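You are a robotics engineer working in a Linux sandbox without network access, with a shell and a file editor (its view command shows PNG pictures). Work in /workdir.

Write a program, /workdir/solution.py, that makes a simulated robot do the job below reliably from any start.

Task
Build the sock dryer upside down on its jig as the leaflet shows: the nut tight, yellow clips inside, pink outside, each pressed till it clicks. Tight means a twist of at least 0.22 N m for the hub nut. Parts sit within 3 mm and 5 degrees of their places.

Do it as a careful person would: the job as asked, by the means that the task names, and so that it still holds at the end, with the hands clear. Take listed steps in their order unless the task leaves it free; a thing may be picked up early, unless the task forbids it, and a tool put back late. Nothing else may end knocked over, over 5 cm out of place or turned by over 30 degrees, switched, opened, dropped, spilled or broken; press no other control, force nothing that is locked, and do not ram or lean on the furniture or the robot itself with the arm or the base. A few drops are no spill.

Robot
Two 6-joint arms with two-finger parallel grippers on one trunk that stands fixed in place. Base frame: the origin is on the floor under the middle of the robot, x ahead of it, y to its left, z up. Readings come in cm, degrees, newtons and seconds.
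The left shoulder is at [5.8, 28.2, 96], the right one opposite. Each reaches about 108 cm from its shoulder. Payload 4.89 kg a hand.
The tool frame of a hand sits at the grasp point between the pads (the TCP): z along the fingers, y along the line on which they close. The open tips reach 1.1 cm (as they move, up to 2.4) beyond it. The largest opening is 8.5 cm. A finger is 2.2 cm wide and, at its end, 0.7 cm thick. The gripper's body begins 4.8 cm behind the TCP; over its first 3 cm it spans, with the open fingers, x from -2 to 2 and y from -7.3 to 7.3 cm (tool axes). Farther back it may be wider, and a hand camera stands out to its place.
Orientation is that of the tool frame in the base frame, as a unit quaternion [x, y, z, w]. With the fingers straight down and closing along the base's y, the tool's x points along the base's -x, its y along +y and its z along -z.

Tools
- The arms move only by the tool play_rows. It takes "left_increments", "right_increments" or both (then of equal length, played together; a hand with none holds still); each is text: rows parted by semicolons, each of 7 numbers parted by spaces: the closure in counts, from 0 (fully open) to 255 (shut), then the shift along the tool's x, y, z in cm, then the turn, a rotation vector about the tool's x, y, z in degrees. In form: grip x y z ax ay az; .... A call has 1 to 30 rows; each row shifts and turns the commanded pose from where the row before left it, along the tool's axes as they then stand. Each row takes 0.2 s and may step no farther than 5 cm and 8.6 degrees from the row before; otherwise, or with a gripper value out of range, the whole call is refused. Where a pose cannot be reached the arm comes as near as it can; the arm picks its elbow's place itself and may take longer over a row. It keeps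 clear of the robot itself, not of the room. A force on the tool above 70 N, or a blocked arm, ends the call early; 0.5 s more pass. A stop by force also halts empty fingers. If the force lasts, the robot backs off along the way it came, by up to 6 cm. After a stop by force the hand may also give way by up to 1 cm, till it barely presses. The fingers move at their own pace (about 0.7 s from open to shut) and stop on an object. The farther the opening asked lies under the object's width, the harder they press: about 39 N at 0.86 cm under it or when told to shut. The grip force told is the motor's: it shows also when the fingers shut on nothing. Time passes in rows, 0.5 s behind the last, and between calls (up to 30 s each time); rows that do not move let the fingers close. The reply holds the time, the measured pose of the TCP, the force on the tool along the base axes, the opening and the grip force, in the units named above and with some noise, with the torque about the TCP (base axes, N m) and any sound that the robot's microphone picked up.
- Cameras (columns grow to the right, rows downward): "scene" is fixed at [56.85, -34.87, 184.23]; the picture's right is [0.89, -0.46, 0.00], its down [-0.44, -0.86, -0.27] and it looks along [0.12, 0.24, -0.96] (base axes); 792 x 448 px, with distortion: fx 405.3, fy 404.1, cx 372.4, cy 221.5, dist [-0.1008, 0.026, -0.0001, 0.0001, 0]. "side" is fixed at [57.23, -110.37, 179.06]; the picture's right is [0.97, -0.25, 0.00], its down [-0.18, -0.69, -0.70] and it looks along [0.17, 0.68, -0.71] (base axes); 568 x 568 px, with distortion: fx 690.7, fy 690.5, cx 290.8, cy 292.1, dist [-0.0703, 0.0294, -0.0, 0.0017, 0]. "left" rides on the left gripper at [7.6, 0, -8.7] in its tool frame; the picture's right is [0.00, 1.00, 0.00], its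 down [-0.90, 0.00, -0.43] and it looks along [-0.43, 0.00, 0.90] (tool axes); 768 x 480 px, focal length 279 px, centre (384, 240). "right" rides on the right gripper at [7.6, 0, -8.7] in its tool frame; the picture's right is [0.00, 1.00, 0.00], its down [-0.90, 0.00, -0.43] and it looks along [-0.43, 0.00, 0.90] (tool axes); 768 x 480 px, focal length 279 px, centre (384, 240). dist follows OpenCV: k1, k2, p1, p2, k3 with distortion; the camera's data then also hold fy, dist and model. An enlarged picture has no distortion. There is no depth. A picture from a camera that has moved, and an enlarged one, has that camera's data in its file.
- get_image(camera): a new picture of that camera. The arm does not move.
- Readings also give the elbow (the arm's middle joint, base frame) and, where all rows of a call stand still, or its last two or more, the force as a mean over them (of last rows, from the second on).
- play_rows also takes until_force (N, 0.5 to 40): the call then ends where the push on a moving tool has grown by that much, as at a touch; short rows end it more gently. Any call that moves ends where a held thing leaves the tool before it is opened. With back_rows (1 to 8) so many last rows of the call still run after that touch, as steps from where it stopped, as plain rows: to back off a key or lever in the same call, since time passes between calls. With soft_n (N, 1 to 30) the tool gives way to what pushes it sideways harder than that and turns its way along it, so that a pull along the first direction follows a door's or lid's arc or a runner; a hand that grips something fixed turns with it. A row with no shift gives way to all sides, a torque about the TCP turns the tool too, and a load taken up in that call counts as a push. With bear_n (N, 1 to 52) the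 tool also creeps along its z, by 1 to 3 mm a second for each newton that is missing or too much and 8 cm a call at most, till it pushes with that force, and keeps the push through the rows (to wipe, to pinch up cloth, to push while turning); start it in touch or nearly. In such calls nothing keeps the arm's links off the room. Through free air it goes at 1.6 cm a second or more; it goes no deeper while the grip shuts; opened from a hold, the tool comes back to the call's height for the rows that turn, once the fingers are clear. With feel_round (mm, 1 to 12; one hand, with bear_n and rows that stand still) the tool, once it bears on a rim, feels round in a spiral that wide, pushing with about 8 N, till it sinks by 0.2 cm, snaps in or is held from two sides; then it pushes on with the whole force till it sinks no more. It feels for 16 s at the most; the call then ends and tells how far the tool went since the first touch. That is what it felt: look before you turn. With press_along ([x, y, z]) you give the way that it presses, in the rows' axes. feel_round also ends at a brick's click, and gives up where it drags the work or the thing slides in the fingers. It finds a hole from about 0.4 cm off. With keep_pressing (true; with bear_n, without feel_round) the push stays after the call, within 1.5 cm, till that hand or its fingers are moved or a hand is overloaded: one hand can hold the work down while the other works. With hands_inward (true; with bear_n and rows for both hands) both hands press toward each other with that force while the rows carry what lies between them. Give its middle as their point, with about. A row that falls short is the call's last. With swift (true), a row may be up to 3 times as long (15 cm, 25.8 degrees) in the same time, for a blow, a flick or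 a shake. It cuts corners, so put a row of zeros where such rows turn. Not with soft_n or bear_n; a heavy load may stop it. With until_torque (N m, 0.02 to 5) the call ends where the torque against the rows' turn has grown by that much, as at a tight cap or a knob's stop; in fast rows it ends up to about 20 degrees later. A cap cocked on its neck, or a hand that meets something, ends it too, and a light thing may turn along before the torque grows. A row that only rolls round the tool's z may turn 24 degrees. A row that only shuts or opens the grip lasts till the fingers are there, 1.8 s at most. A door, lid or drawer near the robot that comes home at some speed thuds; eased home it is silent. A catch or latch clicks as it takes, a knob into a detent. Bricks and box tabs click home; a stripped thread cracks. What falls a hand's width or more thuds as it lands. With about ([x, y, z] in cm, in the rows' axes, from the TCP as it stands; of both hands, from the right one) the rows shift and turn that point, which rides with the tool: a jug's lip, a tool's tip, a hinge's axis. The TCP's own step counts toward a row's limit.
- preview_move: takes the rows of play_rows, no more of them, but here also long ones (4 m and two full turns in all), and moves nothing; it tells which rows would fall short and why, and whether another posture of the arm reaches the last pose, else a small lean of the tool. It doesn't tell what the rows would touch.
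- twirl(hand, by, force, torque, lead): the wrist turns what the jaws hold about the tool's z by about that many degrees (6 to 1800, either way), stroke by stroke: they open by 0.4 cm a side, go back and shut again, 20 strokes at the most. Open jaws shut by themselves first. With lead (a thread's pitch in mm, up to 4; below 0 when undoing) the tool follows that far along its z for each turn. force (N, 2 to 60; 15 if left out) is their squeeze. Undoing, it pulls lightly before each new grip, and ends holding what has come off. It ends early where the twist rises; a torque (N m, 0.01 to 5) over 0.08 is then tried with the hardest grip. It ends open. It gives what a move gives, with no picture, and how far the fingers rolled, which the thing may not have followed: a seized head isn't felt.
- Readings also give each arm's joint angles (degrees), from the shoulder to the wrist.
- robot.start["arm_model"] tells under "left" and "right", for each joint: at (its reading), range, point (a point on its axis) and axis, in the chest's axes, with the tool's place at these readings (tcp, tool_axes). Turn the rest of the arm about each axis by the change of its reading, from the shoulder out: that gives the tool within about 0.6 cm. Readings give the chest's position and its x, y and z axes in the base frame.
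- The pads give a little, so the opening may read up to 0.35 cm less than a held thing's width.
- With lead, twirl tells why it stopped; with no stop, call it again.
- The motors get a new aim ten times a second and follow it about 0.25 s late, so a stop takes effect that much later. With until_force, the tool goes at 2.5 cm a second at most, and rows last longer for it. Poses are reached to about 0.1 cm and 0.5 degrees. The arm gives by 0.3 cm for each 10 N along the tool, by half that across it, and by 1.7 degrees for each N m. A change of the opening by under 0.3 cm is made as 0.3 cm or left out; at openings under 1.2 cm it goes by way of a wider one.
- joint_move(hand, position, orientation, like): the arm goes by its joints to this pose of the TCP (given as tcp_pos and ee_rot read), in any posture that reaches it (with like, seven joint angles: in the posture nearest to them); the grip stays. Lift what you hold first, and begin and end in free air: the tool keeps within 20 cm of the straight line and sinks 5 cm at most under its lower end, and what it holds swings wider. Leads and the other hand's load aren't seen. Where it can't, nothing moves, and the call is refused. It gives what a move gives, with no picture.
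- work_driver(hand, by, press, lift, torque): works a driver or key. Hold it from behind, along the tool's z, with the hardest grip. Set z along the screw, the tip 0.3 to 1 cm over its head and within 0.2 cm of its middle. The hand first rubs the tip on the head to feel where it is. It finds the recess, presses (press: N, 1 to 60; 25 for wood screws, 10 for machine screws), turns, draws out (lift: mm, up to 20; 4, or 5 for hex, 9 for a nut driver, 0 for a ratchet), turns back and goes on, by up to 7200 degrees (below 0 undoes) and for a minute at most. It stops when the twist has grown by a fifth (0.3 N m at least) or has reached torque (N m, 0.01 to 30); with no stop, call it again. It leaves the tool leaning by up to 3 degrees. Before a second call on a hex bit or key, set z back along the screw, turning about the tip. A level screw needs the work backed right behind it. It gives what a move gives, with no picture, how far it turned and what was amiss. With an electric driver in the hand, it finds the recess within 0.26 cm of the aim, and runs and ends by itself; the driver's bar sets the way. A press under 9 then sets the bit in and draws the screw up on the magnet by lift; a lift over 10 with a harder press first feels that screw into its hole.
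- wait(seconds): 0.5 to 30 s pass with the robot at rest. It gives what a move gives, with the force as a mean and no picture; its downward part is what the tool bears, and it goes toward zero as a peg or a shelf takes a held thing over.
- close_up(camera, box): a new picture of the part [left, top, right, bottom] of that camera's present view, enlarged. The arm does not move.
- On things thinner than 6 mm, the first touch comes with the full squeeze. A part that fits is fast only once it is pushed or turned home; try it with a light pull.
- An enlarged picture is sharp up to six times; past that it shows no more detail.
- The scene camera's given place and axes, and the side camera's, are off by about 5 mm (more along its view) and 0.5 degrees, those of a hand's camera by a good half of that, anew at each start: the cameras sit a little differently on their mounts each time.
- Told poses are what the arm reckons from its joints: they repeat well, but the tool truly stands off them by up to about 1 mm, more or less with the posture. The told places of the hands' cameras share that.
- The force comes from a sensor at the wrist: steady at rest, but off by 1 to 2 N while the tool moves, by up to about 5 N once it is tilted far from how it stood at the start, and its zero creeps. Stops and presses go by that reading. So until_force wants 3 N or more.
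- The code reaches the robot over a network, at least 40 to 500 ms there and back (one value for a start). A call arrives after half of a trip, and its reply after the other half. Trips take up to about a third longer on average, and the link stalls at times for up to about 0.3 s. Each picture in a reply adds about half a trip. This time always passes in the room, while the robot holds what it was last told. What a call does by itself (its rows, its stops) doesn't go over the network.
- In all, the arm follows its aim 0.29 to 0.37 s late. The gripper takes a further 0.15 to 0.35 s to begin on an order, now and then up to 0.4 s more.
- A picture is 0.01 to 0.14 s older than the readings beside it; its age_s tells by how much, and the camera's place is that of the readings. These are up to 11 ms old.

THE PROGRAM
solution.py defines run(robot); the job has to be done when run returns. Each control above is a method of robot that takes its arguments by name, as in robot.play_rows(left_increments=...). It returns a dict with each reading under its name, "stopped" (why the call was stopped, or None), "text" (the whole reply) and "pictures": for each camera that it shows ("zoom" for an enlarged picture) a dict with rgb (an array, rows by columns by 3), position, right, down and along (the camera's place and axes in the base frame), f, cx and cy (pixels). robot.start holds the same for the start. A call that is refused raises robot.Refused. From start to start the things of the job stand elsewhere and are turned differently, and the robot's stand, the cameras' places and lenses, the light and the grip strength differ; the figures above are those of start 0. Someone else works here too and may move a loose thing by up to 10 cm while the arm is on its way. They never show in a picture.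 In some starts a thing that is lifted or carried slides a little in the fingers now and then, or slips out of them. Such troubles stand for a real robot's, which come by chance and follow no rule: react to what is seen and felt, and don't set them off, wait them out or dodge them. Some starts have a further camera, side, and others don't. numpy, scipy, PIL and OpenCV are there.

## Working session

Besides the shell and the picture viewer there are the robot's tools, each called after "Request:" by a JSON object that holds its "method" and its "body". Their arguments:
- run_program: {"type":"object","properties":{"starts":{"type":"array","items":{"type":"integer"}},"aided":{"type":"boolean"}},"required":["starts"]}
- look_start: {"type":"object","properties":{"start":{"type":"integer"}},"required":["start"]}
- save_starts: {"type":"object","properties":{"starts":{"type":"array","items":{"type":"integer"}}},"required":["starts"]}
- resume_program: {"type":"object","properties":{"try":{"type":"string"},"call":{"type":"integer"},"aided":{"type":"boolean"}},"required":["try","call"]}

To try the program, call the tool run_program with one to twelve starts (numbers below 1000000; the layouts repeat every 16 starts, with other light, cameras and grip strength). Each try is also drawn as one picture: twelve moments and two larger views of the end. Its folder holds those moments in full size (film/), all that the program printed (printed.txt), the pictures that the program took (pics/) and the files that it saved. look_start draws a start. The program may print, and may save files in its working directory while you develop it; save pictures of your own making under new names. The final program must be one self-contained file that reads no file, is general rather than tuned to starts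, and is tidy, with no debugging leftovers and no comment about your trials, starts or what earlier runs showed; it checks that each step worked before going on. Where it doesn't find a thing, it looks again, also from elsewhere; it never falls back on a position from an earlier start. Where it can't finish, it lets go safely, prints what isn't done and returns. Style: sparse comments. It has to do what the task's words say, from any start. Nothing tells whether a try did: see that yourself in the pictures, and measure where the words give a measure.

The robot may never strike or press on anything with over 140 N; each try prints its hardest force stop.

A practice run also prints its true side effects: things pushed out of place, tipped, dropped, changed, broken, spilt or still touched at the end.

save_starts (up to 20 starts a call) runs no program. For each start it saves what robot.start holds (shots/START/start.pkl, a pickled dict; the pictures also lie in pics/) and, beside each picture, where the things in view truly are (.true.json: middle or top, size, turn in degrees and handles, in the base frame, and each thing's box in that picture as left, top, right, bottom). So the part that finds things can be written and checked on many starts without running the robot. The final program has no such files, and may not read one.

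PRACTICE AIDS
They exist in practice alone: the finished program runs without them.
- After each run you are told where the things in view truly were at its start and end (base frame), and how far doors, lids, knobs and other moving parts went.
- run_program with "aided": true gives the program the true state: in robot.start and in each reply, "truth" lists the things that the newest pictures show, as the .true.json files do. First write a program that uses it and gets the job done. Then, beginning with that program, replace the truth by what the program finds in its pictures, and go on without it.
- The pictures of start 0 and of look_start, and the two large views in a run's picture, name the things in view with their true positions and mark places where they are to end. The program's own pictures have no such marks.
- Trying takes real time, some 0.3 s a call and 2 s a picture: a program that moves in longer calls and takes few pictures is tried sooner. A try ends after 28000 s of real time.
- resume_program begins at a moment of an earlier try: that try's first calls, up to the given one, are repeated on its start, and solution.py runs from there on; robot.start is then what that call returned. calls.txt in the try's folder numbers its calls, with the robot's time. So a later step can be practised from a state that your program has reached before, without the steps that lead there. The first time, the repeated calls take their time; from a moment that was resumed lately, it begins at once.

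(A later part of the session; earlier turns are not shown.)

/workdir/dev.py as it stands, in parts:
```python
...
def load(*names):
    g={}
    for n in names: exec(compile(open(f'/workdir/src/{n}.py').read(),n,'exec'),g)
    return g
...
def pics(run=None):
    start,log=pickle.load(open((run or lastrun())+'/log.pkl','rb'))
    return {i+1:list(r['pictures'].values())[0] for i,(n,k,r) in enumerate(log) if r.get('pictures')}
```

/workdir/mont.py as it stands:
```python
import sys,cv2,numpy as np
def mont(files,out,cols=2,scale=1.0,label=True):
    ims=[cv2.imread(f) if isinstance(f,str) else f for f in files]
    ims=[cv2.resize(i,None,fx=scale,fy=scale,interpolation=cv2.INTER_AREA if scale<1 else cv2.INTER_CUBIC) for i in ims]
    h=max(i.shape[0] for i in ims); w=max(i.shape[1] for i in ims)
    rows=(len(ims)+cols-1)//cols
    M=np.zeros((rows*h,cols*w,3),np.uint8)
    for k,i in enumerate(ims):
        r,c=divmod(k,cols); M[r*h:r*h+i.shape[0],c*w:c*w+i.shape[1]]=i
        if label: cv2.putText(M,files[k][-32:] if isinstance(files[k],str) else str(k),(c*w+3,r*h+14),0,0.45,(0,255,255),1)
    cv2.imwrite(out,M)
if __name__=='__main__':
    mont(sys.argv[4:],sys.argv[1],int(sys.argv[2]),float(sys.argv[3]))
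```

```bash
cd /workdir; python3 - <<'F'
import pickle,json
start,log=pickle.load(open('runs/018_start0/log.pkl','rb'))
names=set()
for i,(n,k,r) in enumerate(log):
    tr=r.get('truth')
    if tr:
        th=tr['things'] if isinstance(tr,dict) else tr
        names|={x['name'] for x in th}
print(names)
print(type(start['truth']), start['truth'].keys() if isinstance(start['truth'],dict) else '')
for i in (351,359,370,382,388):
    r=log[i][2]
    tr=r.get('truth'); th=tr['things'] if isinstance(tr,dict) else tr
    print(i+1,log[i][0])
    for x in th: print('   ',{k:v for k,v in x.items() if k not in('box','size')})
F
sed -n 505,600p runs/018_start0/log.txt | cut -c1-220
```

```text
{'hub nut', 'pink sock clip', 'dryer arm', 'yellow sock clip'}
<class 'list'> 
352 close_up
    {'name': 'dryer arm', 'centre': [70.6, -4.8, 76.3], 'yaw': 151.0, 'tilt': 0, 'foot_top_z': [75.6, 77.0]}
    {'name': 'dryer arm', 'centre': [70.6, -13.5, 76.3], 'yaw': -150.0, 'tilt': 0, 'foot_top_z': [75.6, 77.0]}
    {'name': 'dryer arm', 'centre': [78.3, -0.3, 76.3], 'yaw': 88.0, 'tilt': 0, 'foot_top_z': [75.6, 77.0]}
    {'name': 'dryer arm', 'centre': [85.9, -13.4, 76.3], 'yaw': -29.0, 'tilt': 0, 'foot_top_z': [75.6, 77.0]}
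    {'name': 'dryer arm', 'centre': [85.8, -4.6, 76.3], 'yaw': 31.0, 'tilt': 0, 'foot_top_z': [75.6, 77.0]}
    {'name': 'dryer arm', 'centre': [78.4, -17.8, 76.3], 'yaw': -89.0, 'tilt': 0, 'foot_top_z': [75.6, 77.0]}
    {'name': 'hub nut', 'centre': [78.2, -9.0, 78.0], 'yaw': 40.0, 'tilt': 0, 'foot_top_z': [76.8, 79.2]}
    {'name': 'yellow sock clip', 'centre': [70.3, -4.6, 79.4], 'yaw': -30.0, 'tilt': 0, 'foot_top_z': [76.0, 82.8]}
    {'name': 'yellow sock clip', 'centre': [78.3, 0.1, 79.4], 'yaw': -89.0, 'tilt': 0, 'foot_top_z': [76.0, 82.8]}
    {'name': 'yellow sock clip', 'centre': [86.2, -13.5, 79.4], 'yaw': 150.0, 'tilt': 0, 'foot_top_z': [76.0, 82.8]}
    {'name': 'yellow sock clip', 'centre': [70.4, -13.6, 79.4], 'yaw': 31.0, 'tilt': 0, 'foot_top_z': [76.0, 82.8]}
    {'name': 'yellow sock clip', 'centre': [78.4, -18.1, 79.4], 'yaw': 92.0, 'tilt': 0, 'foot_top_z': [76.0, 82.8]}
    {'name': 'yellow sock clip', 'centre': [86.1, -4.4, 79.4], 'yaw': -148.0, 'tilt': 0, 'foot_top_z': [76.0, 82.8]}
    {'name': 'pink sock clip', 'centre': [90.9, -1.6, 79.4], 'yaw': -149.0, 'tilt': 0, 'foot_top_z': [76.0, 82.8]}
    {'name': 'pink sock clip', 'centre': [65.4, -1.9, 79.4], 'yaw': 151.0, 'tilt': 0, 'foot_top_z': [76.0, 82.8]}
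    {'name': 'pink sock clip', 'centre': [78.4, -23.7, 79.4], 'yaw': 91.0, 'tilt': 0, 'foot_top_z': [76.0, 82.8]}
360 close_up
    {'name': 'dryer arm', 'centre': [70.6, -4.8, 76.3], 'yaw': 151.0, 'tilt': 0, 'foot_top_z': [75.6, 77.0]}
    {'name': 'dryer arm', 'centre': [70.6, -13.4, 76.3], 'yaw': -150.0, 'tilt': 0, 'foot_top_z': [75.6, 77.0]}
    {'name': 'dryer arm', 'centre': [78.3, -0.3, 76.3], 'yaw': 89.0, 'tilt': 0, 'foot_top_z': [75.6, 77.0]}
    {'name': 'dryer arm', 'centre': [85.9, -13.4, 76.3], 'yaw': -29.0, 'tilt': 0, 'foot_top_z': [75.6, 77.0]}
    {'name': 'dryer arm', 'centre': [85.8, -4.6, 76.3], 'yaw': 31.0, 'tilt': 0, 'foot_top_z': [75.6, 77.0]}
    {'name': 'dryer arm', 'centre': [78.4, -17.8, 76.3], 'yaw': -90.0, 'tilt': 0, 'foot_top_z': [75.6, 77.0]}
    {'name': 'hub nut', 'centre': [78.2, -9.0, 78.0], 'yaw': 40.0, 'tilt': 0, 'foot_top_z': [76.8, 79.2]}
    {'name': 'yellow sock clip', 'centre': [70.3, -4.6, 79.4], 'yaw': -30.0, 'tilt': 0, 'foot_top_z': [76.0, 82.8]}
    {'name': 'yellow sock clip', 'centre': [78.3, 0.1, 79.4], 'yaw': -89.0, 'tilt': 0, 'foot_top_z': [76.0, 82.8]}
    {'name': 'yellow sock clip', 'centre': [86.2, -13.5, 79.4], 'yaw': 150.0, 'tilt': 0, 'foot_top_z': [76.0, 82.8]}
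    {'name': 'yellow sock clip', 'centre': [70.4, -13.6, 79.4], 'yaw': 31.0, 'tilt': 0, 'foot_top_z': [76.0, 82.8]}
    {'name': 'yellow sock clip', 'centre': [78.4, -18.1, 79.4], 'yaw': 92.0, 'tilt': 0, 'foot_top_z': [76.0, 82.8]}
    {'name': 'yellow sock clip', 'centre': [86.1, -4.4, 79.4], 'yaw': -148.0, 'tilt': 0, 'foot_top_z': [76.0, 82.8]}
    {'name': 'pink sock clip', 'centre': [90.9, -1.6, 79.4], 'yaw': -149.0, 'tilt': 0, 'foot_top_z': [76.0, 82.8]}
    {'name': 'pink sock clip', 'centre': [65.4, -1.9, 79.4], 'yaw': 151.0, 'tilt': 0, 'foot_top_z': [76.0, 82.8]}
    {'name': 'pink sock clip', 'centre': [78.4, -23.7, 79.4], 'yaw': 90.0, 'tilt': 0, 'foot_top_z': [76.0, 82.8]}
371 close_up
    {'name': 'dryer arm', 'centre': [70.8, -4.6, 76.3], 'yaw': 150.0, 'tilt': 0, 'foot_top_z': [75.6, 77.0]}
    {'name': 'dryer arm', 'centre': [70.7, -13.2, 76.3], 'yaw': -151.0, 'tilt': 0, 'foot_top_z': [75.6, 77.0]}
    {'name': 'dryer arm', 'centre': [78.5, -0.2, 76.3], 'yaw': 88.0, 'tilt': 0, 'foot_top_z': [75.6, 77.0]}
    {'name': 'dryer arm', 'centre': [85.9, -13.4, 76.3], 'yaw': -31.0, 'tilt': 0, 'foot_top_z': [75.6, 77.0]}
    {'name': 'dryer arm', 'centre': [86.0, -4.7, 76.3], 'yaw': 29.0, 'tilt': 0, 'foot_top_z': [75.6, 77.0]}
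    {'name': 'dryer arm', 'centre': [78.3, -17.7, 76.3], 'yaw': -91.0, 'tilt': 0, 'foot_top_z': [75.6, 77.0]}
    {'name': 'hub nut', 'centre': [78.3, -8.9, 78.0], 'yaw': 39.0, 'tilt': 0, 'foot_top_z': [76.8, 79.2]}
    {'name': 'yellow sock clip', 'centre': [70.5, -4.4, 79.4], 'yaw': -31.0, 'tilt': 0, 'foot_top_z': [76.0, 82.8]}
    {'name': 'yellow sock clip', 'centre': [78.6, 0.1, 79.4], 'yaw': -90.0, 'tilt': 0, 'foot_top_z': [76.0, 82.8]}
    {'name': 'yellow sock clip', 'centre': [86.2, -13.6, 79.4], 'yaw': 149.0, 'tilt': 0, 'foot_top_z': [76.0, 82.8]}
    {'name': 'yellow sock clip', 'centre': [70.4, -13.4, 79.4], 'yaw': 30.0, 'tilt': 0, 'foot_top_z': [76.0, 82.8]}
    {'name': 'yellow sock clip', 'centre': [78.3, -18.1, 79.4], 'yaw': 90.0, 'tilt': 0, 'foot_top_z': [76.0, 82.8]}
    {'name': 'yellow sock clip', 'centre': [86.3, -4.5, 79.4], 'yaw': -149.0, 'tilt': 0, 'foot_top_z': [76.0, 82.8]}
    {'name': 'pink sock clip', 'centre': [91.2, -1.8, 79.4], 'yaw': -151.0, 'tilt': 0, 'foot_top_z': [76.0, 82.8]}
    {'name': 'pink sock clip', 'centre': [65.6, -1.6, 79.4], 'yaw': 150.0, 'tilt': 0, 'foot_top_z': [76.0, 82.8]}
    {'name': 'pink sock clip', 'centre': [78.2, -23.7, 79.4], 'yaw': 89.0, 'tilt': 0, 'foot_top_z': [76.0, 82.8]}
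383 close_up
    {'name': 'dryer arm', 'centre': [70.7, -4.7, 76.3], 'yaw': 150.0, 'tilt': 0, 'foot_top_z': [75.6, 77.0]}
    {'name': 'dryer arm', 'centre': [70.8, -13.4, 76.3], 'yaw': -150.0, 'tilt': 0, 'foot_top_z': [75.6, 77.0]}
    {'name': 'dryer arm', 'centre': [78.5, -0.2, 76.3], 'yaw': 88.0, 'tilt': 0, 'foot_top_z': [75.6, 77.0]}
    {'name': 'dryer arm', 'centre': [85.9, -13.4, 76.3], 'yaw': -30.0, 'tilt': 0, 'foot_top_z': [75.6, 77.0]}
    {'name': 'dryer arm', 'centre': [86.0, -4.7, 76.3], 'yaw': 30.0, 'tilt': 0, 'foot_top_z': [75.6, 77.0]}
    {'name': 'dryer arm', 'centre': [78.4, -17.8, 76.3], 'yaw': -90.0, 'tilt': 0, 'foot_top_z': [75.6, 77.0]}
    {'name': 'hub nut', 'centre': [78.3, -9.0, 78.0], 'yaw': 40.0, 'tilt': 0, 'foot_top_z': [76.8, 79.2]}
    {'name': 'yellow sock clip', 'centre': [70.5, -4.5, 79.4], 'yaw': -30.0, 'tilt': 0, 'foot_top_z': [76.0, 82.8]}
    {'name': 'yellow sock clip', 'centre': [78.5, 0.1, 79.4], 'yaw': -89.0, 'tilt': 0, 'foot_top_z': [76.0, 82.8]}
    {'name': 'yellow sock clip', 'centre': [86.2, -13.6, 79.4], 'yaw': 149.0, 'tilt': 0, 'foot_top_z': [76.0, 82.8]}
    {'name': 'yellow sock clip', 'centre': [70.5, -13.5, 79.4], 'yaw': 31.0, 'tilt': 0, 'foot_top_z': [76.0, 82.8]}
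    {'name': 'yellow sock clip', 'centre': [78.4, -18.1, 79.4], 'yaw': 91.0, 'tilt': 0, 'foot_top_z': [76.0, 82.8]}
    {'name': 'yellow sock clip', 'centre': [86.3, -4.5, 79.4], 'yaw': -148.0, 'tilt': 0, 'foot_top_z': [76.0, 82.8]}
    {'name': 'pink sock clip', 'centre': [91.1, -1.7, 79.4], 'yaw': -150.0, 'tilt': 0, 'foot_top_z': [76.0, 82.8]}
    {'name': 'pink sock clip', 'centre': [65.6, -1.7, 79.4], 'yaw': 150.0, 'tilt': 0, 'foot_top_z': [76.0, 82.8]}
    {'name': 'pink sock clip', 'centre': [78.3, -23.7, 79.4], 'yaw': 90.0, 'tilt': 0, 'foot_top_z': [76.0, 82.8]}
389 close_up
    {'name': 'dryer arm', 'centre': [70.7, -4.7, 76.3], 'yaw': 150.0, 'tilt': 0, 'foot_top_z': [75.6, 77.0]}
    {'name': 'dryer arm', 'centre': [70.8, -13.4, 76.3], 'yaw': -150.0, 'tilt': 0, 'foot_top_z': [75.6, 77.0]}
    {'name': 'dryer arm', 'centre': [78.5, -0.2, 76.3], 'yaw': 88.0, 'tilt': 0, 'foot_top_z': [75.6, 77.0]}
    {'name': 'dryer arm', 'centre': [85.9, -13.4, 76.3], 'yaw': -30.0, 'tilt': 0, 'foot_top_z': [75.6, 77.0]}
    {'name': 'dryer arm', 'centre': [86.0, -4.7, 76.3], 'yaw': 30.0, 'tilt': 0, 'foot_top_z': [75.6, 77.0]}
    {'name': 'dryer arm', 'centre': [78.4, -17.8, 76.3], 'yaw': -90.0, 'tilt': 0, 'foot_top_z': [75.6, 77.0]}
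    {'name': 'hub nut', 'centre': [78.3, -9.0, 78.0], 'yaw': 40.0, 'tilt': 0, 'foot_top_z': [76.8, 79.2]}
    {'name': 'yellow sock clip', 'centre': [70.5, -4.5, 79.4], 'yaw': -30.0, 'tilt': 0, 'foot_top_z': [76.0, 82.8]}
    {'name': 'yellow sock clip', 'centre': [78.5, 0.1, 79.4], 'yaw': -89.0, 'tilt': 0, 'foot_top_z': [76.0, 82.8]}
    {'name': 'yellow sock clip', 'centre': [86.2, -13.6, 79.4], 'yaw': 149.0, 'tilt': 0, 'foot_top_z': [76.0, 82.8]}
    {'name': 'yellow sock clip', 'centre': [70.5, -13.5, 79.4], 'yaw': 31.0, 'tilt': 0, 'foot_top_z': [76.0, 82.8]}
    {'name': 'yellow sock clip', 'centre': [78.4, -18.1, 79.4], 'yaw': 91.0, 'tilt': 0, 'foot_top_z': [76.0, 82.8]}
    {'name': 'yellow sock clip', 'centre': [86.3, -4.5, 79.4], 'yaw': -148.0, 'tilt': 0, 'foot_top_z': [76.0, 82.8]}
    {'name': 'pink sock clip', 'centre': [91.1, -1.7, 79.4], 'yaw': -150.0, 'tilt': 0, 'foot_top_z': [76.0, 82.8]}
    {'name': 'pink sock clip', 'centre': [65.6, -1.7, 79.4], 'yaw': 150.0, 'tilt': 0, 'foot_top_z': [76.0, 82.8]}
    {'name': 'pink sock clip', 'centre': [78.3, -23.7, 79.4], 'yaw': 90.0, 'tilt': 0, 'foot_top_z': [76.0, 82.8]}
checkpoint 339
   #340 play_ r t 1383.4 [90.94, -1.65, 86.74] F [0.3, 0.2, 1.4] M [-0.05, 0.06, -0.01] w 2.75 0.1  
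   #341 close_up right
measure pink [-0.122  0.094  0.012 -0.172  0.128  0.117] 1.0 80 T:est-true [0.09 0.04 0.03] yaw -0.0 tilt 0.2/0
   #342 get_image right
jig [ 0.019  0.041  0.006  0.004 -0.001  0.016] [0.95, 0.0, 0.0, 0.0]
miss 30 0.029
checkpoint 342
   #343 play_ r t 1386.5 [79.1, 5.84, 86.66] F [0.3, -0.1, 0.9] M [0.02, 0.02, 0.0] w 2.75 0.0  
   #344 close_up right
measure pink [-0.246 -0.027  0.008  0.231 -0.052  0.812] 1.0 78 T:est-true [-12.02   7.33   0.03] yaw 57.7 tilt 0.3/0
   #345 get_image right
jig [ 0.022  0.041  0.004  0.002  0.001 -0.075] [1.0, 0.0, 0.0, 0.0]
miss 90 -0.535
   #346 play_ r t 1388.2 [78.76, 5.76, 86.18] F [0.1, 0.3, 1.0] M [-0.03, -0.01, -0.01] w 2.75 0.0  
   #347 play_ r t 1390.9 [78.88, 5.7, 81.77] F [0.1, 0.2, 1.5] M [-0.06, -0.01, 0.02] w 2.75 0.1 {'until_force': 5} 
   #348 play_ r t 1392.8 [78.87, 5.71, 81.77] F [0.0, 0.2, 1.5] M [-0.04, -0.03, 0.02] w 1.2 38.9  
   #349 play_ r t 1394.9 [78.46, 5.71, 81.82] F [2.4, -0.2, 1.4] M [-0.07, -0.16, 0.33] w 1.2 38.7 {'until_force': 10} 
   #350 play_ r t 1396.7 [78.36, 5.77, 81.84] F [0.2, 0.1, 1.2] M [-0.03, 0.01, 0.0] w 2.75 0.1  
   #351 play_ r t 1398.6 [78.44, 5.71, 86.67] F [-0.2, 0.3, 0.8] M [-0.04, -0.03, -0.03] w 2.75 0.0  
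   #352 close_up right
measure pink [ 0.205 -0.003  0.011 -0.087 -0.008  0.963] 1.0 76 T:est-true [-12.35   7.32   0.04] yaw 57.6 tilt 0.2/0
   #353 get_image right
jig [ 0.039  0.032  0.004  0.001 -0.001 -0.088] [0.96, 0.0, 0.0, 0.0]
miss 90 -0.184
   #354 play_ r t 1400.3 [78.39, 5.75, 86.15] F [-0.1, -0.1, 1.2] M [-0.02, -0.02, 0.0] w 2.75 0.0  
   #355 play_ r t 1402.9 [78.53, 5.74, 81.84] F [0.2, 0.0, 1.3] M [-0.03, 0.02, 0.02] w 2.75 0.1 {'until_force': 5} 
   #356 play_ r t 1404.6 [78.53, 5.74, 81.83] F [-0.1, -0.1, 1.5] M [-0.04, -0.03, 0.0] w 1.2 38.3  
   #357 play_ r t 1406.3 [78.31, 5.73, 81.84] F [0.8, -0.5, 1.4] M [-0.16, -0.01, 0.1] w 1.2 38.5 {'until_force': 10} 
   #358 play_ r t 1408.2 [78.3, 5.74, 81.84] F [0.0, 0.2, 1.0] M [-0.04, -0.01, -0.01] w 2.75 0.0  
   #359 play_ r t 1410.1 [78.25, 5.68, 86.63] F [-0.2, -0.3, 0.7] M [0.03, -0.03, -0.02] w 2.75 0.0  
   #360 close_up right
measure pink [ 0.149 -0.015  0.008 -0.017 -0.011  0.349] 1.0 78 T:est-true [-12.49   7.31   0.05] yaw 58.0 tilt 0.2/0
   #361 get_image right
jig [-0.01   0.019  0.005  0.002  0.    -0.107] [0.96, 0.0, 0.0, 0.0]
miss 90 -0.084
checkpoint 361
   #362 play_ r t 1413.4 [65.42, -1.81, 86.59] F [0.0, 0.3, 1.2] M [-0.02, -0.04, 0.0] w 2.75 0.0  
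   #363 close_up right
measure pink [-0.003  0.009  0.008 -0.008  0.006  0.322] 1.0 77 T:est-true [0.05 0.08 0.02] yaw -0.3 tilt 0.2/0
   #364 get_image right
jig [0.028 0.05  0.006 0.    0.002 0.018] [0.98, 0.0, 0.0, 0.0]
miss 150 0.293
   #365 play_ r t 1415.0 [65.32, -1.83, 86.12] F [-0.1, -0.2, 1.3] M [0.0, -0.08, 0.01] w 2.75 0.1  
   #366 play_ r t 1417.6 [65.4, -1.83, 81.78] F [0.1, -0.1, 1.5] M [-0.01, -0.02, 0.01] w 2.75 0.1 {'until_force': 5} 
   #367 play_ r t 1419.5 [65.4, -1.83, 81.79] F [0.2, 0.0, 1.4] M [0.01, -0.02, 0.0] w 1.2 38.6  
   #368 play_ r t 1421.5 [65.6, -1.63, 81.8] F [-2.2, -1.4, 1.6] M [-0.03, -0.04, -0.27] w 1.2 38.5 {'until_force': 10} 
   #369 play_ r t 1423.2 [65.65, -1.53, 81.79] F [-0.4, -0.1, 1.0] M [0.01, -0.11, -0.01] w 2.75 0.0  
   #370 play_ r t 1425.1 [65.63, -1.54, 86.64] F [-0.3, -0.1, 0.9] M [0.01, -0.07, -0.01] w 2.75 0.1  
   #371 close_up right
measure pink [ 0.055  0.043  0.007 -0.007  0.076 -0.993] 1.0 77 T:est-true [0.05 0.08 0.03] yaw -0.3 tilt 0.3/0
   #372 get_image right
jig [-0.007  0.046  0.006  0.001  0.003 -0.017] [1.0, 0.0, 0.0, 0.0]
miss 150 -0.076
checkpoint 372
   #373 play_ r t 1432.6 [65.32, -13.44, 86.67] F [-0.3, 0.1, 1.5] M [0.01, -0.08, -0.01] w 2.75 0.0  
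   #374 play_ r t 1435.1 [65.21, -16.22, 86.65] F [-0.4, 0.4, 1.2] M [-0.04, -0.09, 0.01] w 2.75 0.1  
   #375 close_up right
measure pink [ 0.067  0.173  0.01  -0.072  0.118 -0.306] 1.0 77 T:est-true [ -0.06 -14.47   0.02] yaw 59.1 tilt 0.2/0
   #376 get_image right
jig [ 0.007  0.026  0.004 -0.001  0.002 -0.002] [0.98, 0.0, 0.0, 0.0]
miss -150 -0.219
   #377 play_ r t 1436.8 [65.4, -16.09, 86.13] F [0.2, -0.2, 1.5] M [0.05, -0.03, 0.0] w 2.75 0.0  
   #378 play_ r t 1439.4 [65.55, -16.08, 81.85] F [-0.4, 0.1, 1.4] M [0.02, -0.1, 0.02] w 2.75 0.0 {'until_force': 5} 
   #379 play_ r t 1441.3 [65.55, -16.08, 81.86] F [-0.2, 0.1, 1.8] M [0.0, -0.11, 0.01] w 1.2 38.5  
   #380 play_ r t 1443.1 [65.68, -16.24, 81.86] F [-0.4, 0.9, 3.4] M [0.16, -0.17, 0.07] w 1.2 38.8 {'until_force': 10} 
   #381 play_ r t 1445.0 [65.69, -16.21, 81.73] F [-0.2, 0.1, 1.6] M [0.01, -0.07, -0.01] w 2.75 0.1  
   #382 play_ r t 1446.9 [65.71, -16.24, 86.59] F [-0.1, -0.1, 1.0] M [0.04, -0.04, -0.02] w 2.75 0.1  
   #383 close_up right
measure pink [ 0.017 -0.007  0.011  0.043  0.108  0.416] 1.0 77 T:est-true [  0.07 -14.57   0.03] yaw 59.5 tilt 0.3/0
   #384 get_image right
jig [ 0.025  0.016  0.007 -0.002  0.002 -0.048] [1.0, 0.0, 0.0, 0.0]
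miss -150 0.01
checkpoint 384
   #385 play_ r t 1450.2 [78.13, -23.73, 86.62] F [-0.2, 0.4, 1.2] M [-0.04, -0.04, -0.01] w 2.75 0.1  
   #386 close_up right
measure pink [ 0.1    0.007  0.008 -0.216  0.045  0.166] 1.0 78 T:est-true [0.08 0.07 0.01] yaw -0.3 tilt 0.2/0
   #387 get_image right
jig [-0.003  0.026  0.004 -0.002  0.003  0.015] [1.0, 0.0, 0.0, 0.0]
miss -90 0.057
checkpoint 387
   #388 play_ r t 1453.5 [91.0, -16.32, 86.75] F [0.2, -0.2, 1.1] M [0.04, 0.04, -0.01] w 2.75 0.1  
   #389 close_up right
measure pink [ 0.022 -0.055  0.01   0.006 -0.083 -0.452] 1.0 77 T:est-true [  0.03 -14.64   0.03] yaw -60.4 tilt 0.2/0
   #390 get_image right
jig [ 0.032  0.001  0.004  0.    -0.002  0.028] [0.94, 0.0, 0.0, 0.0]
miss -30 -0.018
checkpoint 390
   #391 play_ r t 1459.3 [39.86, -37.8, 103.87] F [0.3, 0.1, 1.4] M [-0.01, 0.05, -0.01] w 2.75 0.1  
```

```bash
cd /workdir; python3 - <<'F'
from dev import *
from mont import mont
P=pics('runs/017_start9')
print(list(P.keys())[:60])
ks=[k for k in P]
P2=pics('runs/018_start0')
ims=[P[ks[4]],P[ks[10]],P[161],P2[364]]
mont([np.ascontiguousarray(p['rgb'][...,::-1]) for p in ims],'v/a.png',2,1.0,label=False)
F
```

```text
[3, 5, 7, 9, 11, 14, 16, 18, 20, 22, 24, 27, 30, 32, 33, 39, 41, 43, 46, 49, 51, 52, 58, 60, 62, 65, 68, 70, 71, 77, 81, 83, 86, 89, 91, 92, 98, 100, 104, 107, 110, 112, 113, 119, 122, 124, 127, 130, 133, 134, 140, 143, 145, 148, 151, 153, 161, 168, 175, 188]
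```

View /workdir/v/a.png

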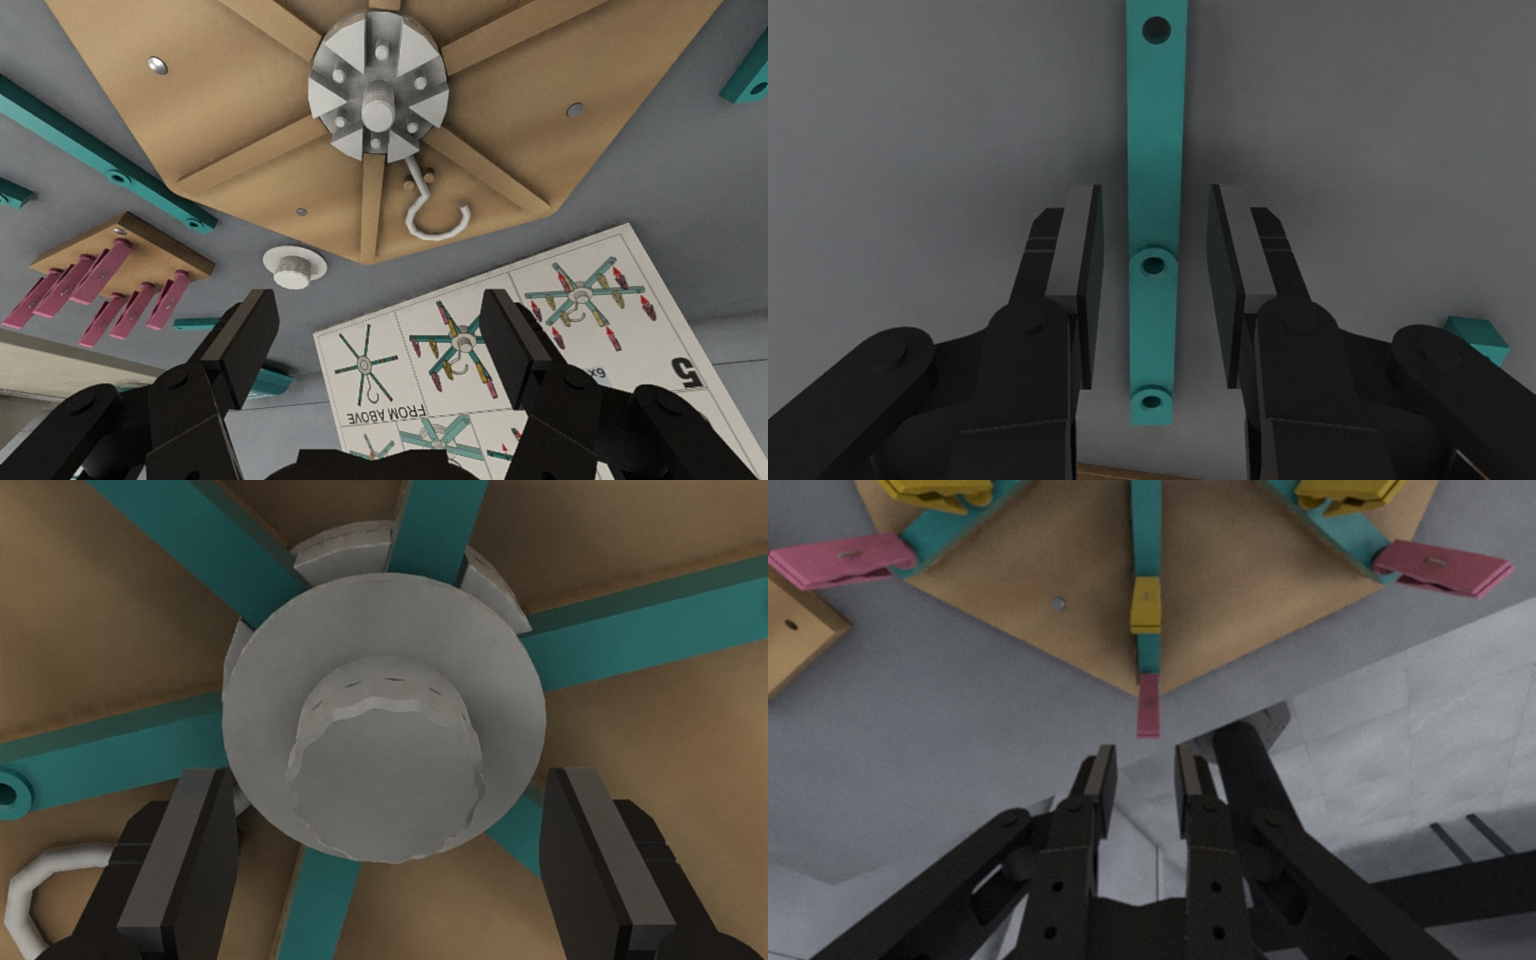

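```bash
cd /workdir; awk '/checkpoint 219/,/checkpoint 323/' runs/017_start9/log.txt | grep -v "close_up\|get_image" | cut -c1-230
```

```text
checkpoint 219
plan yellow 5.026 right (array([0. , 0. , 5.8]), array([-0.819,  0.   , -0.574]), array([ 0.574,  0.   , -0.819]), array([91.071, -9.364, 75.994]), 30)
   #220 play_ r t 601.6 [85.15, 17.47, 85.05] F [0.3, -0.5, -0.2] M [0.02, 0.04, 0.09] w 2.75 0.0  
measure yellow [ 0.004  0.228 -0.008 -0.066 -0.33   0.163] 0.987 77 T:est-true [-0.09 -0.03 -0.01] yaw -0.1 tilt 0.3/0
   #222 play_ r t 603.6 [84.91, 17.46, 84.67] F [0.4, -0.4, -0.4] M [0.04, 0.06, 0.06] w 2.75 0.1  
   #223 play_ r t 606.4 [84.91, 17.47, 80.38] F [0.0, -0.6, 0.2] M [0.01, 0.04, 0.06] w 2.75 0.0 {'until_force': 5} 
measure yellow [ 0.051  0.029 -0.007  0.048 -0.627  0.153] 0.909 88 T:est-true [-0.11 -0.02 -0.02] yaw 0.0 tilt 1.0/0
   #225 play_ r t 609.1 [84.92, 17.46, 80.39] F [0.3, -0.4, 0.4] M [-0.03, 0.07, 0.08] w 1.21 37.8  
   #226 play_ r t 610.7 [84.91, 17.48, 81.95] F [0.3, -0.3, -1.0] M [0.07, 0.06, 0.07] w 1.21 37.8  
   #227 play_ r t 614.0 [91.21, -9.45, 83.67] F [0.5, -0.4, -0.5] M [0.06, 0.07, 0.03] w 1.21 37.6  
held yellow [-0.016 -0.003 -0.014 -0.147 -0.525 -0.056] 1.0 49 T:est-true [-0.1  -0.04  0.03] yaw -0.2 tilt 0.7/1
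base [-0.103  0.12  -0.002 -0.     0.002  0.593] [0.88, 0.0, 0.97] 162
   #230 play_ r t 616.9 [91.09, -9.23, 83.34] F [0.7, -1.4, -0.4] M [0.18, 0.09, 0.1] w 1.21 37.7  
   #231 play_ r t 618.4 [90.95, -9.26, 83.02] F [0.9, -0.8, -0.4] M [0.11, 0.13, 0.07] w 1.21 37.8  
off [-0.019  0.028  1.198]
   #232 play_ r t 621.2 [91.03, -9.28, 81.92] F [1.6, -0.4, 1.6] M [0.12, 0.07, 0.07] w 1.21 38.0 {'until_force': 6} ["stopped in row 8 (right hand): the force on the tool changed by as much as was asked; the commanded pose now li
off [0.075 0.011 0.098]
   #233 play_ r t 622.7 [91.04, -9.27, 81.89] F [-0.1, -1.1, 10.0] M [0.13, 0.11, 0.08] w 1.21 37.8  
   #234 play_ r t 624.2 [91.01, -9.29, 81.81] F [-0.5, -0.2, 13.2] M [0.21, 0.09, 0.08] w 1.21 37.5  ['heard: snap']
pressed [-1.4  0.6 13.6] 0.11 heard: snap
   #235 play_ r t 625.6 [91.02, -9.28, 81.81] F [0.5, -1.2, 2.2] M [0.24, -0.12, 0.09] w 1.21 38.0  
   #236 play_ r t 627.7 [91.03, -9.32, 81.72] F [0.7, -0.7, -0.5] M [0.12, 0.1, 0.07] w 2.75 0.0  
   #237 play_ r t 629.8 [90.99, -9.29, 86.52] F [0.7, -0.8, -0.9] M [0.15, 0.05, 0.06] w 2.75 0.1  
measure yellow [-0.053  0.008 -0.001 -0.037  0.249  0.52 ] 0.987 76 T:est-true [-0.12 -0.02 -0.01] yaw -0.2 tilt 0.3/0
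checkpoint 238
plan yellow 1.873 left (array([0. , 0. , 5.8]), array([ 0.985, -0.   , -0.174]), array([-0.174,  0.   , -0.985]), array([85.118, 11.98 , 74.6  ]), None)
   #239 play_ r t 636.1 [40.0, -37.83, 103.96] F [0.3, -0.4, 0.2] M [0.04, 0.06, -0.02] w 2.75 0.0  
   #240 play_ l t 641.6 [90.81, 11.95, 85.29] F [-0.7, 0.7, -0.4] M [-0.12, -0.13, 0.01] w 2.75 0.1  
measure yellow [-0.01   0.103  0.003  0.133  0.609  0.163] 1.0 79 T:est-true [ 0.02 -0.02  0.  ] yaw -0.1 tilt 0.6/0
   #242 play_ l t 643.6 [90.57, 12.05, 84.65] F [-1.2, 0.3, -0.2] M [-0.07, -0.19, 0.03] w 2.75 0.0  
   #243 play_ l t 646.4 [90.64, 12.02, 80.35] F [-0.7, 0.5, -0.5] M [-0.11, -0.13, 0.02] w 2.75 0.1 {'until_force': 5} 
measure yellow [ 0.052 -0.005  0.012 -0.052 -0.001 -0.012] 0.924 79 T:est-true [0.03 0.03 0.01] yaw -0.1 tilt 0.6/0
   #245 play_ l t 649.0 [90.64, 12.02, 80.35] F [-0.5, 0.5, -0.4] M [-0.11, -0.12, 0.02] w 1.21 37.9  
   #246 play_ l t 650.5 [90.66, 12.01, 81.88] F [-1.0, 0.7, -0.9] M [-0.14, -0.17, 0.02] w 1.21 37.4  
   #247 play_ l t 652.5 [85.07, 11.93, 82.3] F [-0.2, 0.6, -0.2] M [-0.1, -0.05, 0.0] w 1.21 37.8  
held yellow [-0.014 -0.006 -0.     0.118 -0.535 -0.1  ] 1.0 23 T:est-true [ 0.07 -0.07  0.08] yaw -0.2 tilt 0.3/0
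base [ 0.007 -0.046 -0.     0.001 -0.001  0.51 ] [0.71, 0.0, 0.0] 91
   #250 play_ l t 655.4 [85.14, 12.0, 81.9] F [-0.3, 0.7, -0.2] M [-0.09, -0.07, 0.01] w 1.21 37.9  
   #251 play_ l t 656.9 [85.14, 12.0, 81.48] F [-1.3, 0.2, 0.2] M [-0.04, -0.22, 0.02] w 1.21 37.9  
off [-0.035  0.004  1.148]
   #252 play_ l t 658.8 [85.1, 12.01, 81.3] F [-0.9, -0.2, 0.3] M [0.01, -0.11, 0.01] w 1.21 37.1 {'until_force': 6} ["stopped in row 5 (left hand): the force on the tool changed by as much as was asked; the commanded pose now lie
off [-0.083  0.022  0.968]
   #253 play_ l t 662.9 [85.08, 12.0, 80.35] F [-0.9, 0.3, 1.0] M [-0.08, -0.1, 0.01] w 1.21 37.6 {'bear_n': 8, 'feel_round': 4, 'press_along': [0.182, 0.005, 0.983]} ['the left tool went since the first touch: [-0.04, 0.01, -0.96
off [-0.127 -0.012  0.018]
   #254 play_ l t 664.8 [85.08, 12.0, 80.35] F [-0.6, 0.5, 0.4] M [-0.08, -0.12, 0.02] w 2.75 0.1  
   #255 play_ l t 666.9 [85.09, 12.0, 85.13] F [-0.8, 0.2, -0.7] M [-0.05, -0.13, 0.0] w 2.75 0.0  
measure yellow [-0.043  0.084  0.001  0.055  0.69   0.038] 1.0 77 T:est-true [-0.02 -0.02  0.  ] yaw 0.3 tilt 0.7/0
checkpoint 256
plan yellow 5.1 right (array([0. , 0. , 5.8]), array([-0.94 ,  0.   , -0.342]), array([ 0.342,  0.   , -0.94 ]), array([ 83.178, -23.158,  75.996]), -90)
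   #257 play_ l t 673.0 [39.93, 38.01, 103.99] F [-0.4, 0.2, -0.4] M [-0.02, -0.09, 0.0] w 2.75 0.1  
   #258 play_ r t 678.9 [84.98, 11.83, 84.8] F [0.0, -0.4, 0.0] M [0.02, 0.01, 0.02] w 2.75 0.0  
measure yellow [ 0.114  0.107 -0.006 -0.113 -1.15  -0.199] 1.0 75 T:est-true [-0.13  0.03 -0.01] yaw 0.1 tilt 0.5/0
   #260 play_ r t 680.8 [85.08, 12.02, 84.7] F [0.6, -0.1, 0.1] M [-0.02, 0.09, 0.06] w 2.75 0.0  
   #261 play_ r t 683.6 [84.95, 12.0, 80.34] F [0.5, -0.3, 0.2] M [0.01, 0.08, 0.06] w 2.75 0.1 {'until_force': 5} 
measure yellow [-0.026  0.005 -0.     0.    -0.082  0.16 ] 0.963 81 T:est-true [-0.14 -0.   -0.01] yaw 0.2 tilt 0.5/0
   #263 play_ r t 686.4 [84.95, 12.01, 80.36] F [0.5, 0.2, -0.1] M [-0.05, 0.08, 0.06] w 1.21 37.9  
   #264 play_ r t 687.9 [84.96, 12.01, 81.85] F [0.2, -0.2, -0.8] M [0.03, 0.04, 0.04] w 1.21 37.8  
   #265 play_ r t 694.8 [83.16, -23.21, 83.88] F [0.5, -0.7, 1.0] M [0.16, 0.06, -0.04] w 1.21 38.1  
held yellow [-0.034  0.009 -0.003 -0.098 -0.41  -0.135] 1.0 33 T:est-true [-0.12  0.05  0.04] yaw -0.2 tilt 0.5/1
base [-0.04  -0.117  0.001  0.     0.001 -0.326] [0.85, 0.0, 0.94] 170
   #268 play_ r t 697.7 [83.16, -23.2, 83.22] F [0.6, -0.6, 0.5] M [0.13, 0.08, -0.06] w 1.21 37.8  
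   #269 play_ r t 699.1 [83.02, -23.23, 83.04] F [0.0, -0.4, 0.9] M [0.14, 0.0, -0.04] w 1.21 38.3  
off [-0.004 -0.038  1.268]
   #270 play_ r t 702.1 [83.07, -23.09, 81.89] F [0.4, -0.7, 1.6] M [0.06, 0.02, -0.04] w 1.21 37.6 {'until_force': 6} ["stopped in row 8 (right hand): the force on the tool changed by as much as was asked; the commanded pose now 
off [-0.014  0.078  0.118]
   #271 play_ r t 703.6 [83.08, -23.1, 81.87] F [-0.1, -0.1, 11.7] M [0.09, 0.1, -0.06] w 1.21 38.0  
   #272 play_ r t 705.1 [83.11, -23.08, 81.86] F [-3.8, -2.0, 17.6] M [0.02, 0.18, -0.04] w 1.21 37.7  
   #273 play_ r t 706.5 [83.06, -23.06, 81.75] F [-2.2, -1.6, 21.0] M [-0.05, 0.1, -0.05] w 1.21 37.6  ['heard: snap']
pressed [-2.2 -1.2 20.1] 0.14 heard: snap
   #274 play_ r t 708.0 [83.0, -23.13, 81.8] F [2.4, 1.9, 2.5] M [-0.05, -0.08, -0.27] w 1.21 37.9  
   #275 play_ r t 710.0 [82.94, -23.19, 81.68] F [0.4, -0.3, -0.1] M [0.05, 0.04, -0.05] w 2.75 0.0  
   #276 play_ r t 712.2 [82.94, -23.22, 86.46] F [0.3, -0.7, -0.5] M [0.09, 0.03, -0.05] w 2.75 0.1  
measure yellow [ 0.029 -0.184 -0.005 -0.08  -0.556 -0.837] 1.0 78 T:est-true [-0.12 -0.01 -0.01] yaw -0.3 tilt 0.6/0
checkpoint 277
plan yellow 3.068 left (array([0. , 0. , 5.8]), array([-0.985,  0.   , -0.174]), array([ 0.174,  0.   , -0.985]), array([83.334, -4.826, 75.994]), 90)
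   #278 play_ r t 718.0 [40.08, -37.98, 104.0] F [0.7, 0.0, -0.2] M [-0.01, 0.1, -0.01] w 2.75 0.1  
   #279 play_ l t 723.2 [90.67, 17.3, 85.06] F [-0.4, -0.2, -0.1] M [0.01, -0.07, 0.01] w 2.75 0.1  
measure yellow [ 0.102  0.096 -0.006 -0.054  0.579 -0.182] 0.895 76 T:est-true [ 0.05  0.09 -0.01] yaw -0.5 tilt 0.6/0
   #281 play_ l t 725.2 [90.5, 17.64, 84.72] F [0.5, -0.8, -0.6] M [0.12, 0.06, 0.02] w 2.75 0.1  
   #282 play_ l t 728.0 [90.72, 17.62, 80.38] F [-0.1, -0.3, 0.1] M [0.04, -0.04, 0.03] w 2.75 0.1 {'until_force': 5} 
measure yellow [-0.019 -0.006 -0.003  0.017 -0.833  0.282] 1.0 74 T:est-true [ 0.05  0.02 -0.01] yaw -0.2 tilt 0.3/0
   #284 play_ l t 730.5 [90.64, 17.62, 80.35] F [-2.5, 0.4, -0.5] M [0.04, 0.1, 0.01] w 1.21 37.8  
   #285 play_ l t 732.0 [90.68, 17.6, 81.93] F [0.1, -0.1, -0.1] M [0.02, 0.0, 0.01] w 1.21 38.2  
   #286 play_ l t 738.5 [83.4, -4.88, 83.78] F [-0.5, 0.8, -0.7] M [-0.14, -0.1, 0.02] w 1.21 38.0  
held yellow [ 0.019  0.014 -0.004  0.156 -0.014  0.084] 1.0 23 T:est-true [ 0.07 -0.04  0.07] yaw 0.5 tilt 0.6/0
base [-0.164  0.13   0.009  0.    -0.003  0.444] [1.0, 0.0, 0.76] 144
   #289 play_ l t 741.4 [83.14, -5.11, 83.26] F [-0.7, 0.3, -0.5] M [-0.07, -0.13, 0.04] w 1.21 37.4  
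   #290 play_ l t 742.9 [83.21, -5.0, 83.0] F [-1.6, 0.6, -0.3] M [-0.11, -0.25, 0.03] w 1.21 37.7  
off [0.013 0.08  1.234]
   #291 play_ l t 745.2 [83.15, -5.09, 82.54] F [-1.2, 1.0, -0.1] M [-0.13, -0.15, 0.02] w 1.21 37.4 {'until_force': 6} ["stopped in row 6 (left hand): the force on the tool changed by as much as was asked; the commanded pose now 
off [-0.063  0.006  0.774]
   #292 play_ l t 748.7 [83.28, -5.08, 81.86] F [-1.3, 0.4, 1.4] M [-0.04, -0.15, 0.02] w 1.21 38.2 {'bear_n': 8, 'feel_round': 4, 'press_along': [0.162, 0.005, 0.987]} ['the left tool went since the first touch: [0.12, 0.01, -0.7
off [0.075 0.024 0.094]
   #293 play_ l t 750.2 [83.29, -5.07, 81.85] F [-2.9, 1.3, 10.3] M [-0.04, -0.1, 0.03] w 1.21 38.2  
   #294 play_ l t 751.7 [83.3, -5.07, 81.84] F [-4.0, 1.4, 15.5] M [0.02, -0.02, 0.03] w 1.21 37.6  
   #295 play_ l t 753.3 [83.31, -5.08, 81.84] F [-4.9, 1.9, 20.3] M [0.04, 0.04, 0.02] w 1.21 38.1  
   #296 play_ l t 754.7 [83.3, -5.07, 81.83] F [-4.1, 1.2, 24.6] M [0.01, 0.01, 0.02] w 1.21 37.7  
   #297 play_ l t 756.2 [83.28, -5.06, 81.75] F [-5.5, 1.7, 28.5] M [0.08, 0.06, 0.02] w 1.21 37.6  ['heard: snap']
pressed [-3.9  1.1 28.8] 0.11 heard: snap
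   #298 play_ l t 757.6 [83.19, -5.05, 81.76] F [1.2, 0.4, 4.4] M [-0.18, -0.21, 0.07] w 1.21 37.1  
   #299 play_ l t 759.9 [83.19, -5.05, 81.76] F [-0.7, 0.1, 0.0] M [-0.05, -0.13, 0.01] w 2.75 0.0  
   #300 play_ l t 762.0 [83.13, -5.07, 86.3] F [-1.1, 0.4, -0.5] M [-0.09, -0.19, 0.03] w 2.75 0.0  
measure yellow [-0.036  0.047 -0.012  0.027 -0.568  0.459] 0.987 77 T:est-true [ 0.05 -0.02 -0.01] yaw 0.1 tilt 0.6/0
checkpoint 301
plan yellow 2.901 left (array([0. , 0. , 5.8]), array([-0.985,  0.   , -0.174]), array([ 0.174,  0.   , -0.985]), array([ 75.473, -18.61 ,  75.996]), -150)
   #302 play_ l t 768.8 [85.24, 22.97, 85.24] F [0.0, 0.0, -0.5] M [0.0, -0.03, 0.02] w 2.75 0.1  
measure yellow [ 0.097  0.123 -0.006  0.031 -0.691  0.445] 1.0 76 T:est-true [ 0.05  0.04 -0.01] yaw 0.2 tilt 0.7/0
   #304 play_ l t 770.8 [84.98, 22.96, 84.67] F [0.6, -0.2, -0.3] M [0.03, 0.06, 0.04] w 2.75 0.1  
   #305 play_ l t 773.5 [84.98, 23.02, 80.41] F [0.3, -0.4, 0.3] M [0.05, 0.0, 0.03] w 2.75 0.1 {'until_force': 5} 
measure yellow [-0.034  0.015  0.008 -0.04   0.215 -0.014] 1.0 77 T:est-true [0.03 0.02 0.  ] yaw 0.2 tilt 0.5/0
   #307 play_ l t 776.3 [84.98, 23.02, 80.43] F [0.2, -0.4, 0.2] M [0.06, 0.0, 0.02] w 1.21 37.4  
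   #308 play_ l t 777.9 [84.99, 23.01, 81.94] F [-0.5, 0.3, -0.1] M [-0.04, -0.09, 0.0] w 1.21 37.4  
   #309 play_ l t 782.2 [75.41, -18.52, 83.7] F [0.0, -0.3, -0.2] M [0.04, -0.03, 0.02] w 1.21 38.0  
held yellow [ 0.02   0.014 -0.008  0.019 -0.099 -0.027] 0.957 23 T:est-true [ 0.09 -0.    0.01] yaw 0.1 tilt 0.2/1
base [-0.069 -0.112  0.007  0.    -0.004 -0.458] [1.0, 0.33, 1.0] 140
   #312 play_ l t 785.1 [75.43, -18.53, 83.33] F [-0.5, -0.1, -0.1] M [0.03, -0.1, 0.02] w 1.21 37.8  
   #313 play_ l t 786.5 [75.45, -18.47, 83.09] F [-0.3, 0.1, 0.4] M [-0.03, -0.08, 0.02] w 1.21 37.7  
off [-0.039 -0.014  1.25 ]
   #314 play_ l t 788.7 [75.45, -18.48, 82.64] F [-0.2, 0.3, 0.1] M [-0.04, -0.06, 0.02] w 1.21 37.9 {'until_force': 6} ["stopped in row 6 (left hand): the force on the tool changed by as much as was asked; the commanded pose now 
off [-0.039 -0.024  0.8  ]
   #315 play_ l t 792.2 [75.47, -18.6, 81.96] F [-0.1, 0.2, 1.0] M [0.05, -0.03, 0.02] w 1.21 37.9 {'bear_n': 8, 'feel_round': 4, 'press_along': [0.175, 0.002, 0.985]} ['the left tool went since the first touch: [0.01, -0.1, -0.72
off [-0.014 -0.119  0.12 ]
   #316 play_ l t 793.7 [75.47, -18.62, 81.95] F [-1.4, 0.6, 8.9] M [0.15, 0.0, 0.03] w 1.21 38.0  
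   #317 play_ l t 795.1 [75.47, -18.63, 81.94] F [-2.8, 2.3, 19.1] M [0.18, 0.09, 0.02] w 1.21 37.8  
   #318 play_ l t 796.7 [75.47, -18.64, 81.93] F [-3.2, 2.9, 24.0] M [0.21, 0.15, 0.03] w 1.21 37.5  
   #319 play_ l t 798.2 [75.42, -18.59, 81.83] F [-2.2, 2.2, 27.9] M [0.18, 0.08, 0.02] w 1.21 37.9  ['heard: snap']
pressed [-1.9  2.1 27.5] 0.13 heard: snap
   #320 play_ l t 799.6 [75.42, -18.54, 81.84] F [0.3, -1.6, 4.5] M [-0.03, -0.14, -0.03] w 1.21 37.7  
   #321 play_ l t 802.1 [75.41, -18.54, 81.85] F [0.1, -0.3, -0.1] M [0.06, -0.01, 0.03] w 2.75 0.1  
   #322 play_ l t 804.2 [75.43, -18.46, 86.31] F [0.0, 0.4, -0.6] M [-0.05, -0.05, 0.01] w 2.75 0.0  
measure yellow [ 0.015 -0.071 -0.013  0.083 -0.647  0.54 ] 1.0 77 T:est-true [ 0.09  0.05 -0.01] yaw 0.6 tilt 0.6/0
checkpoint 323
```

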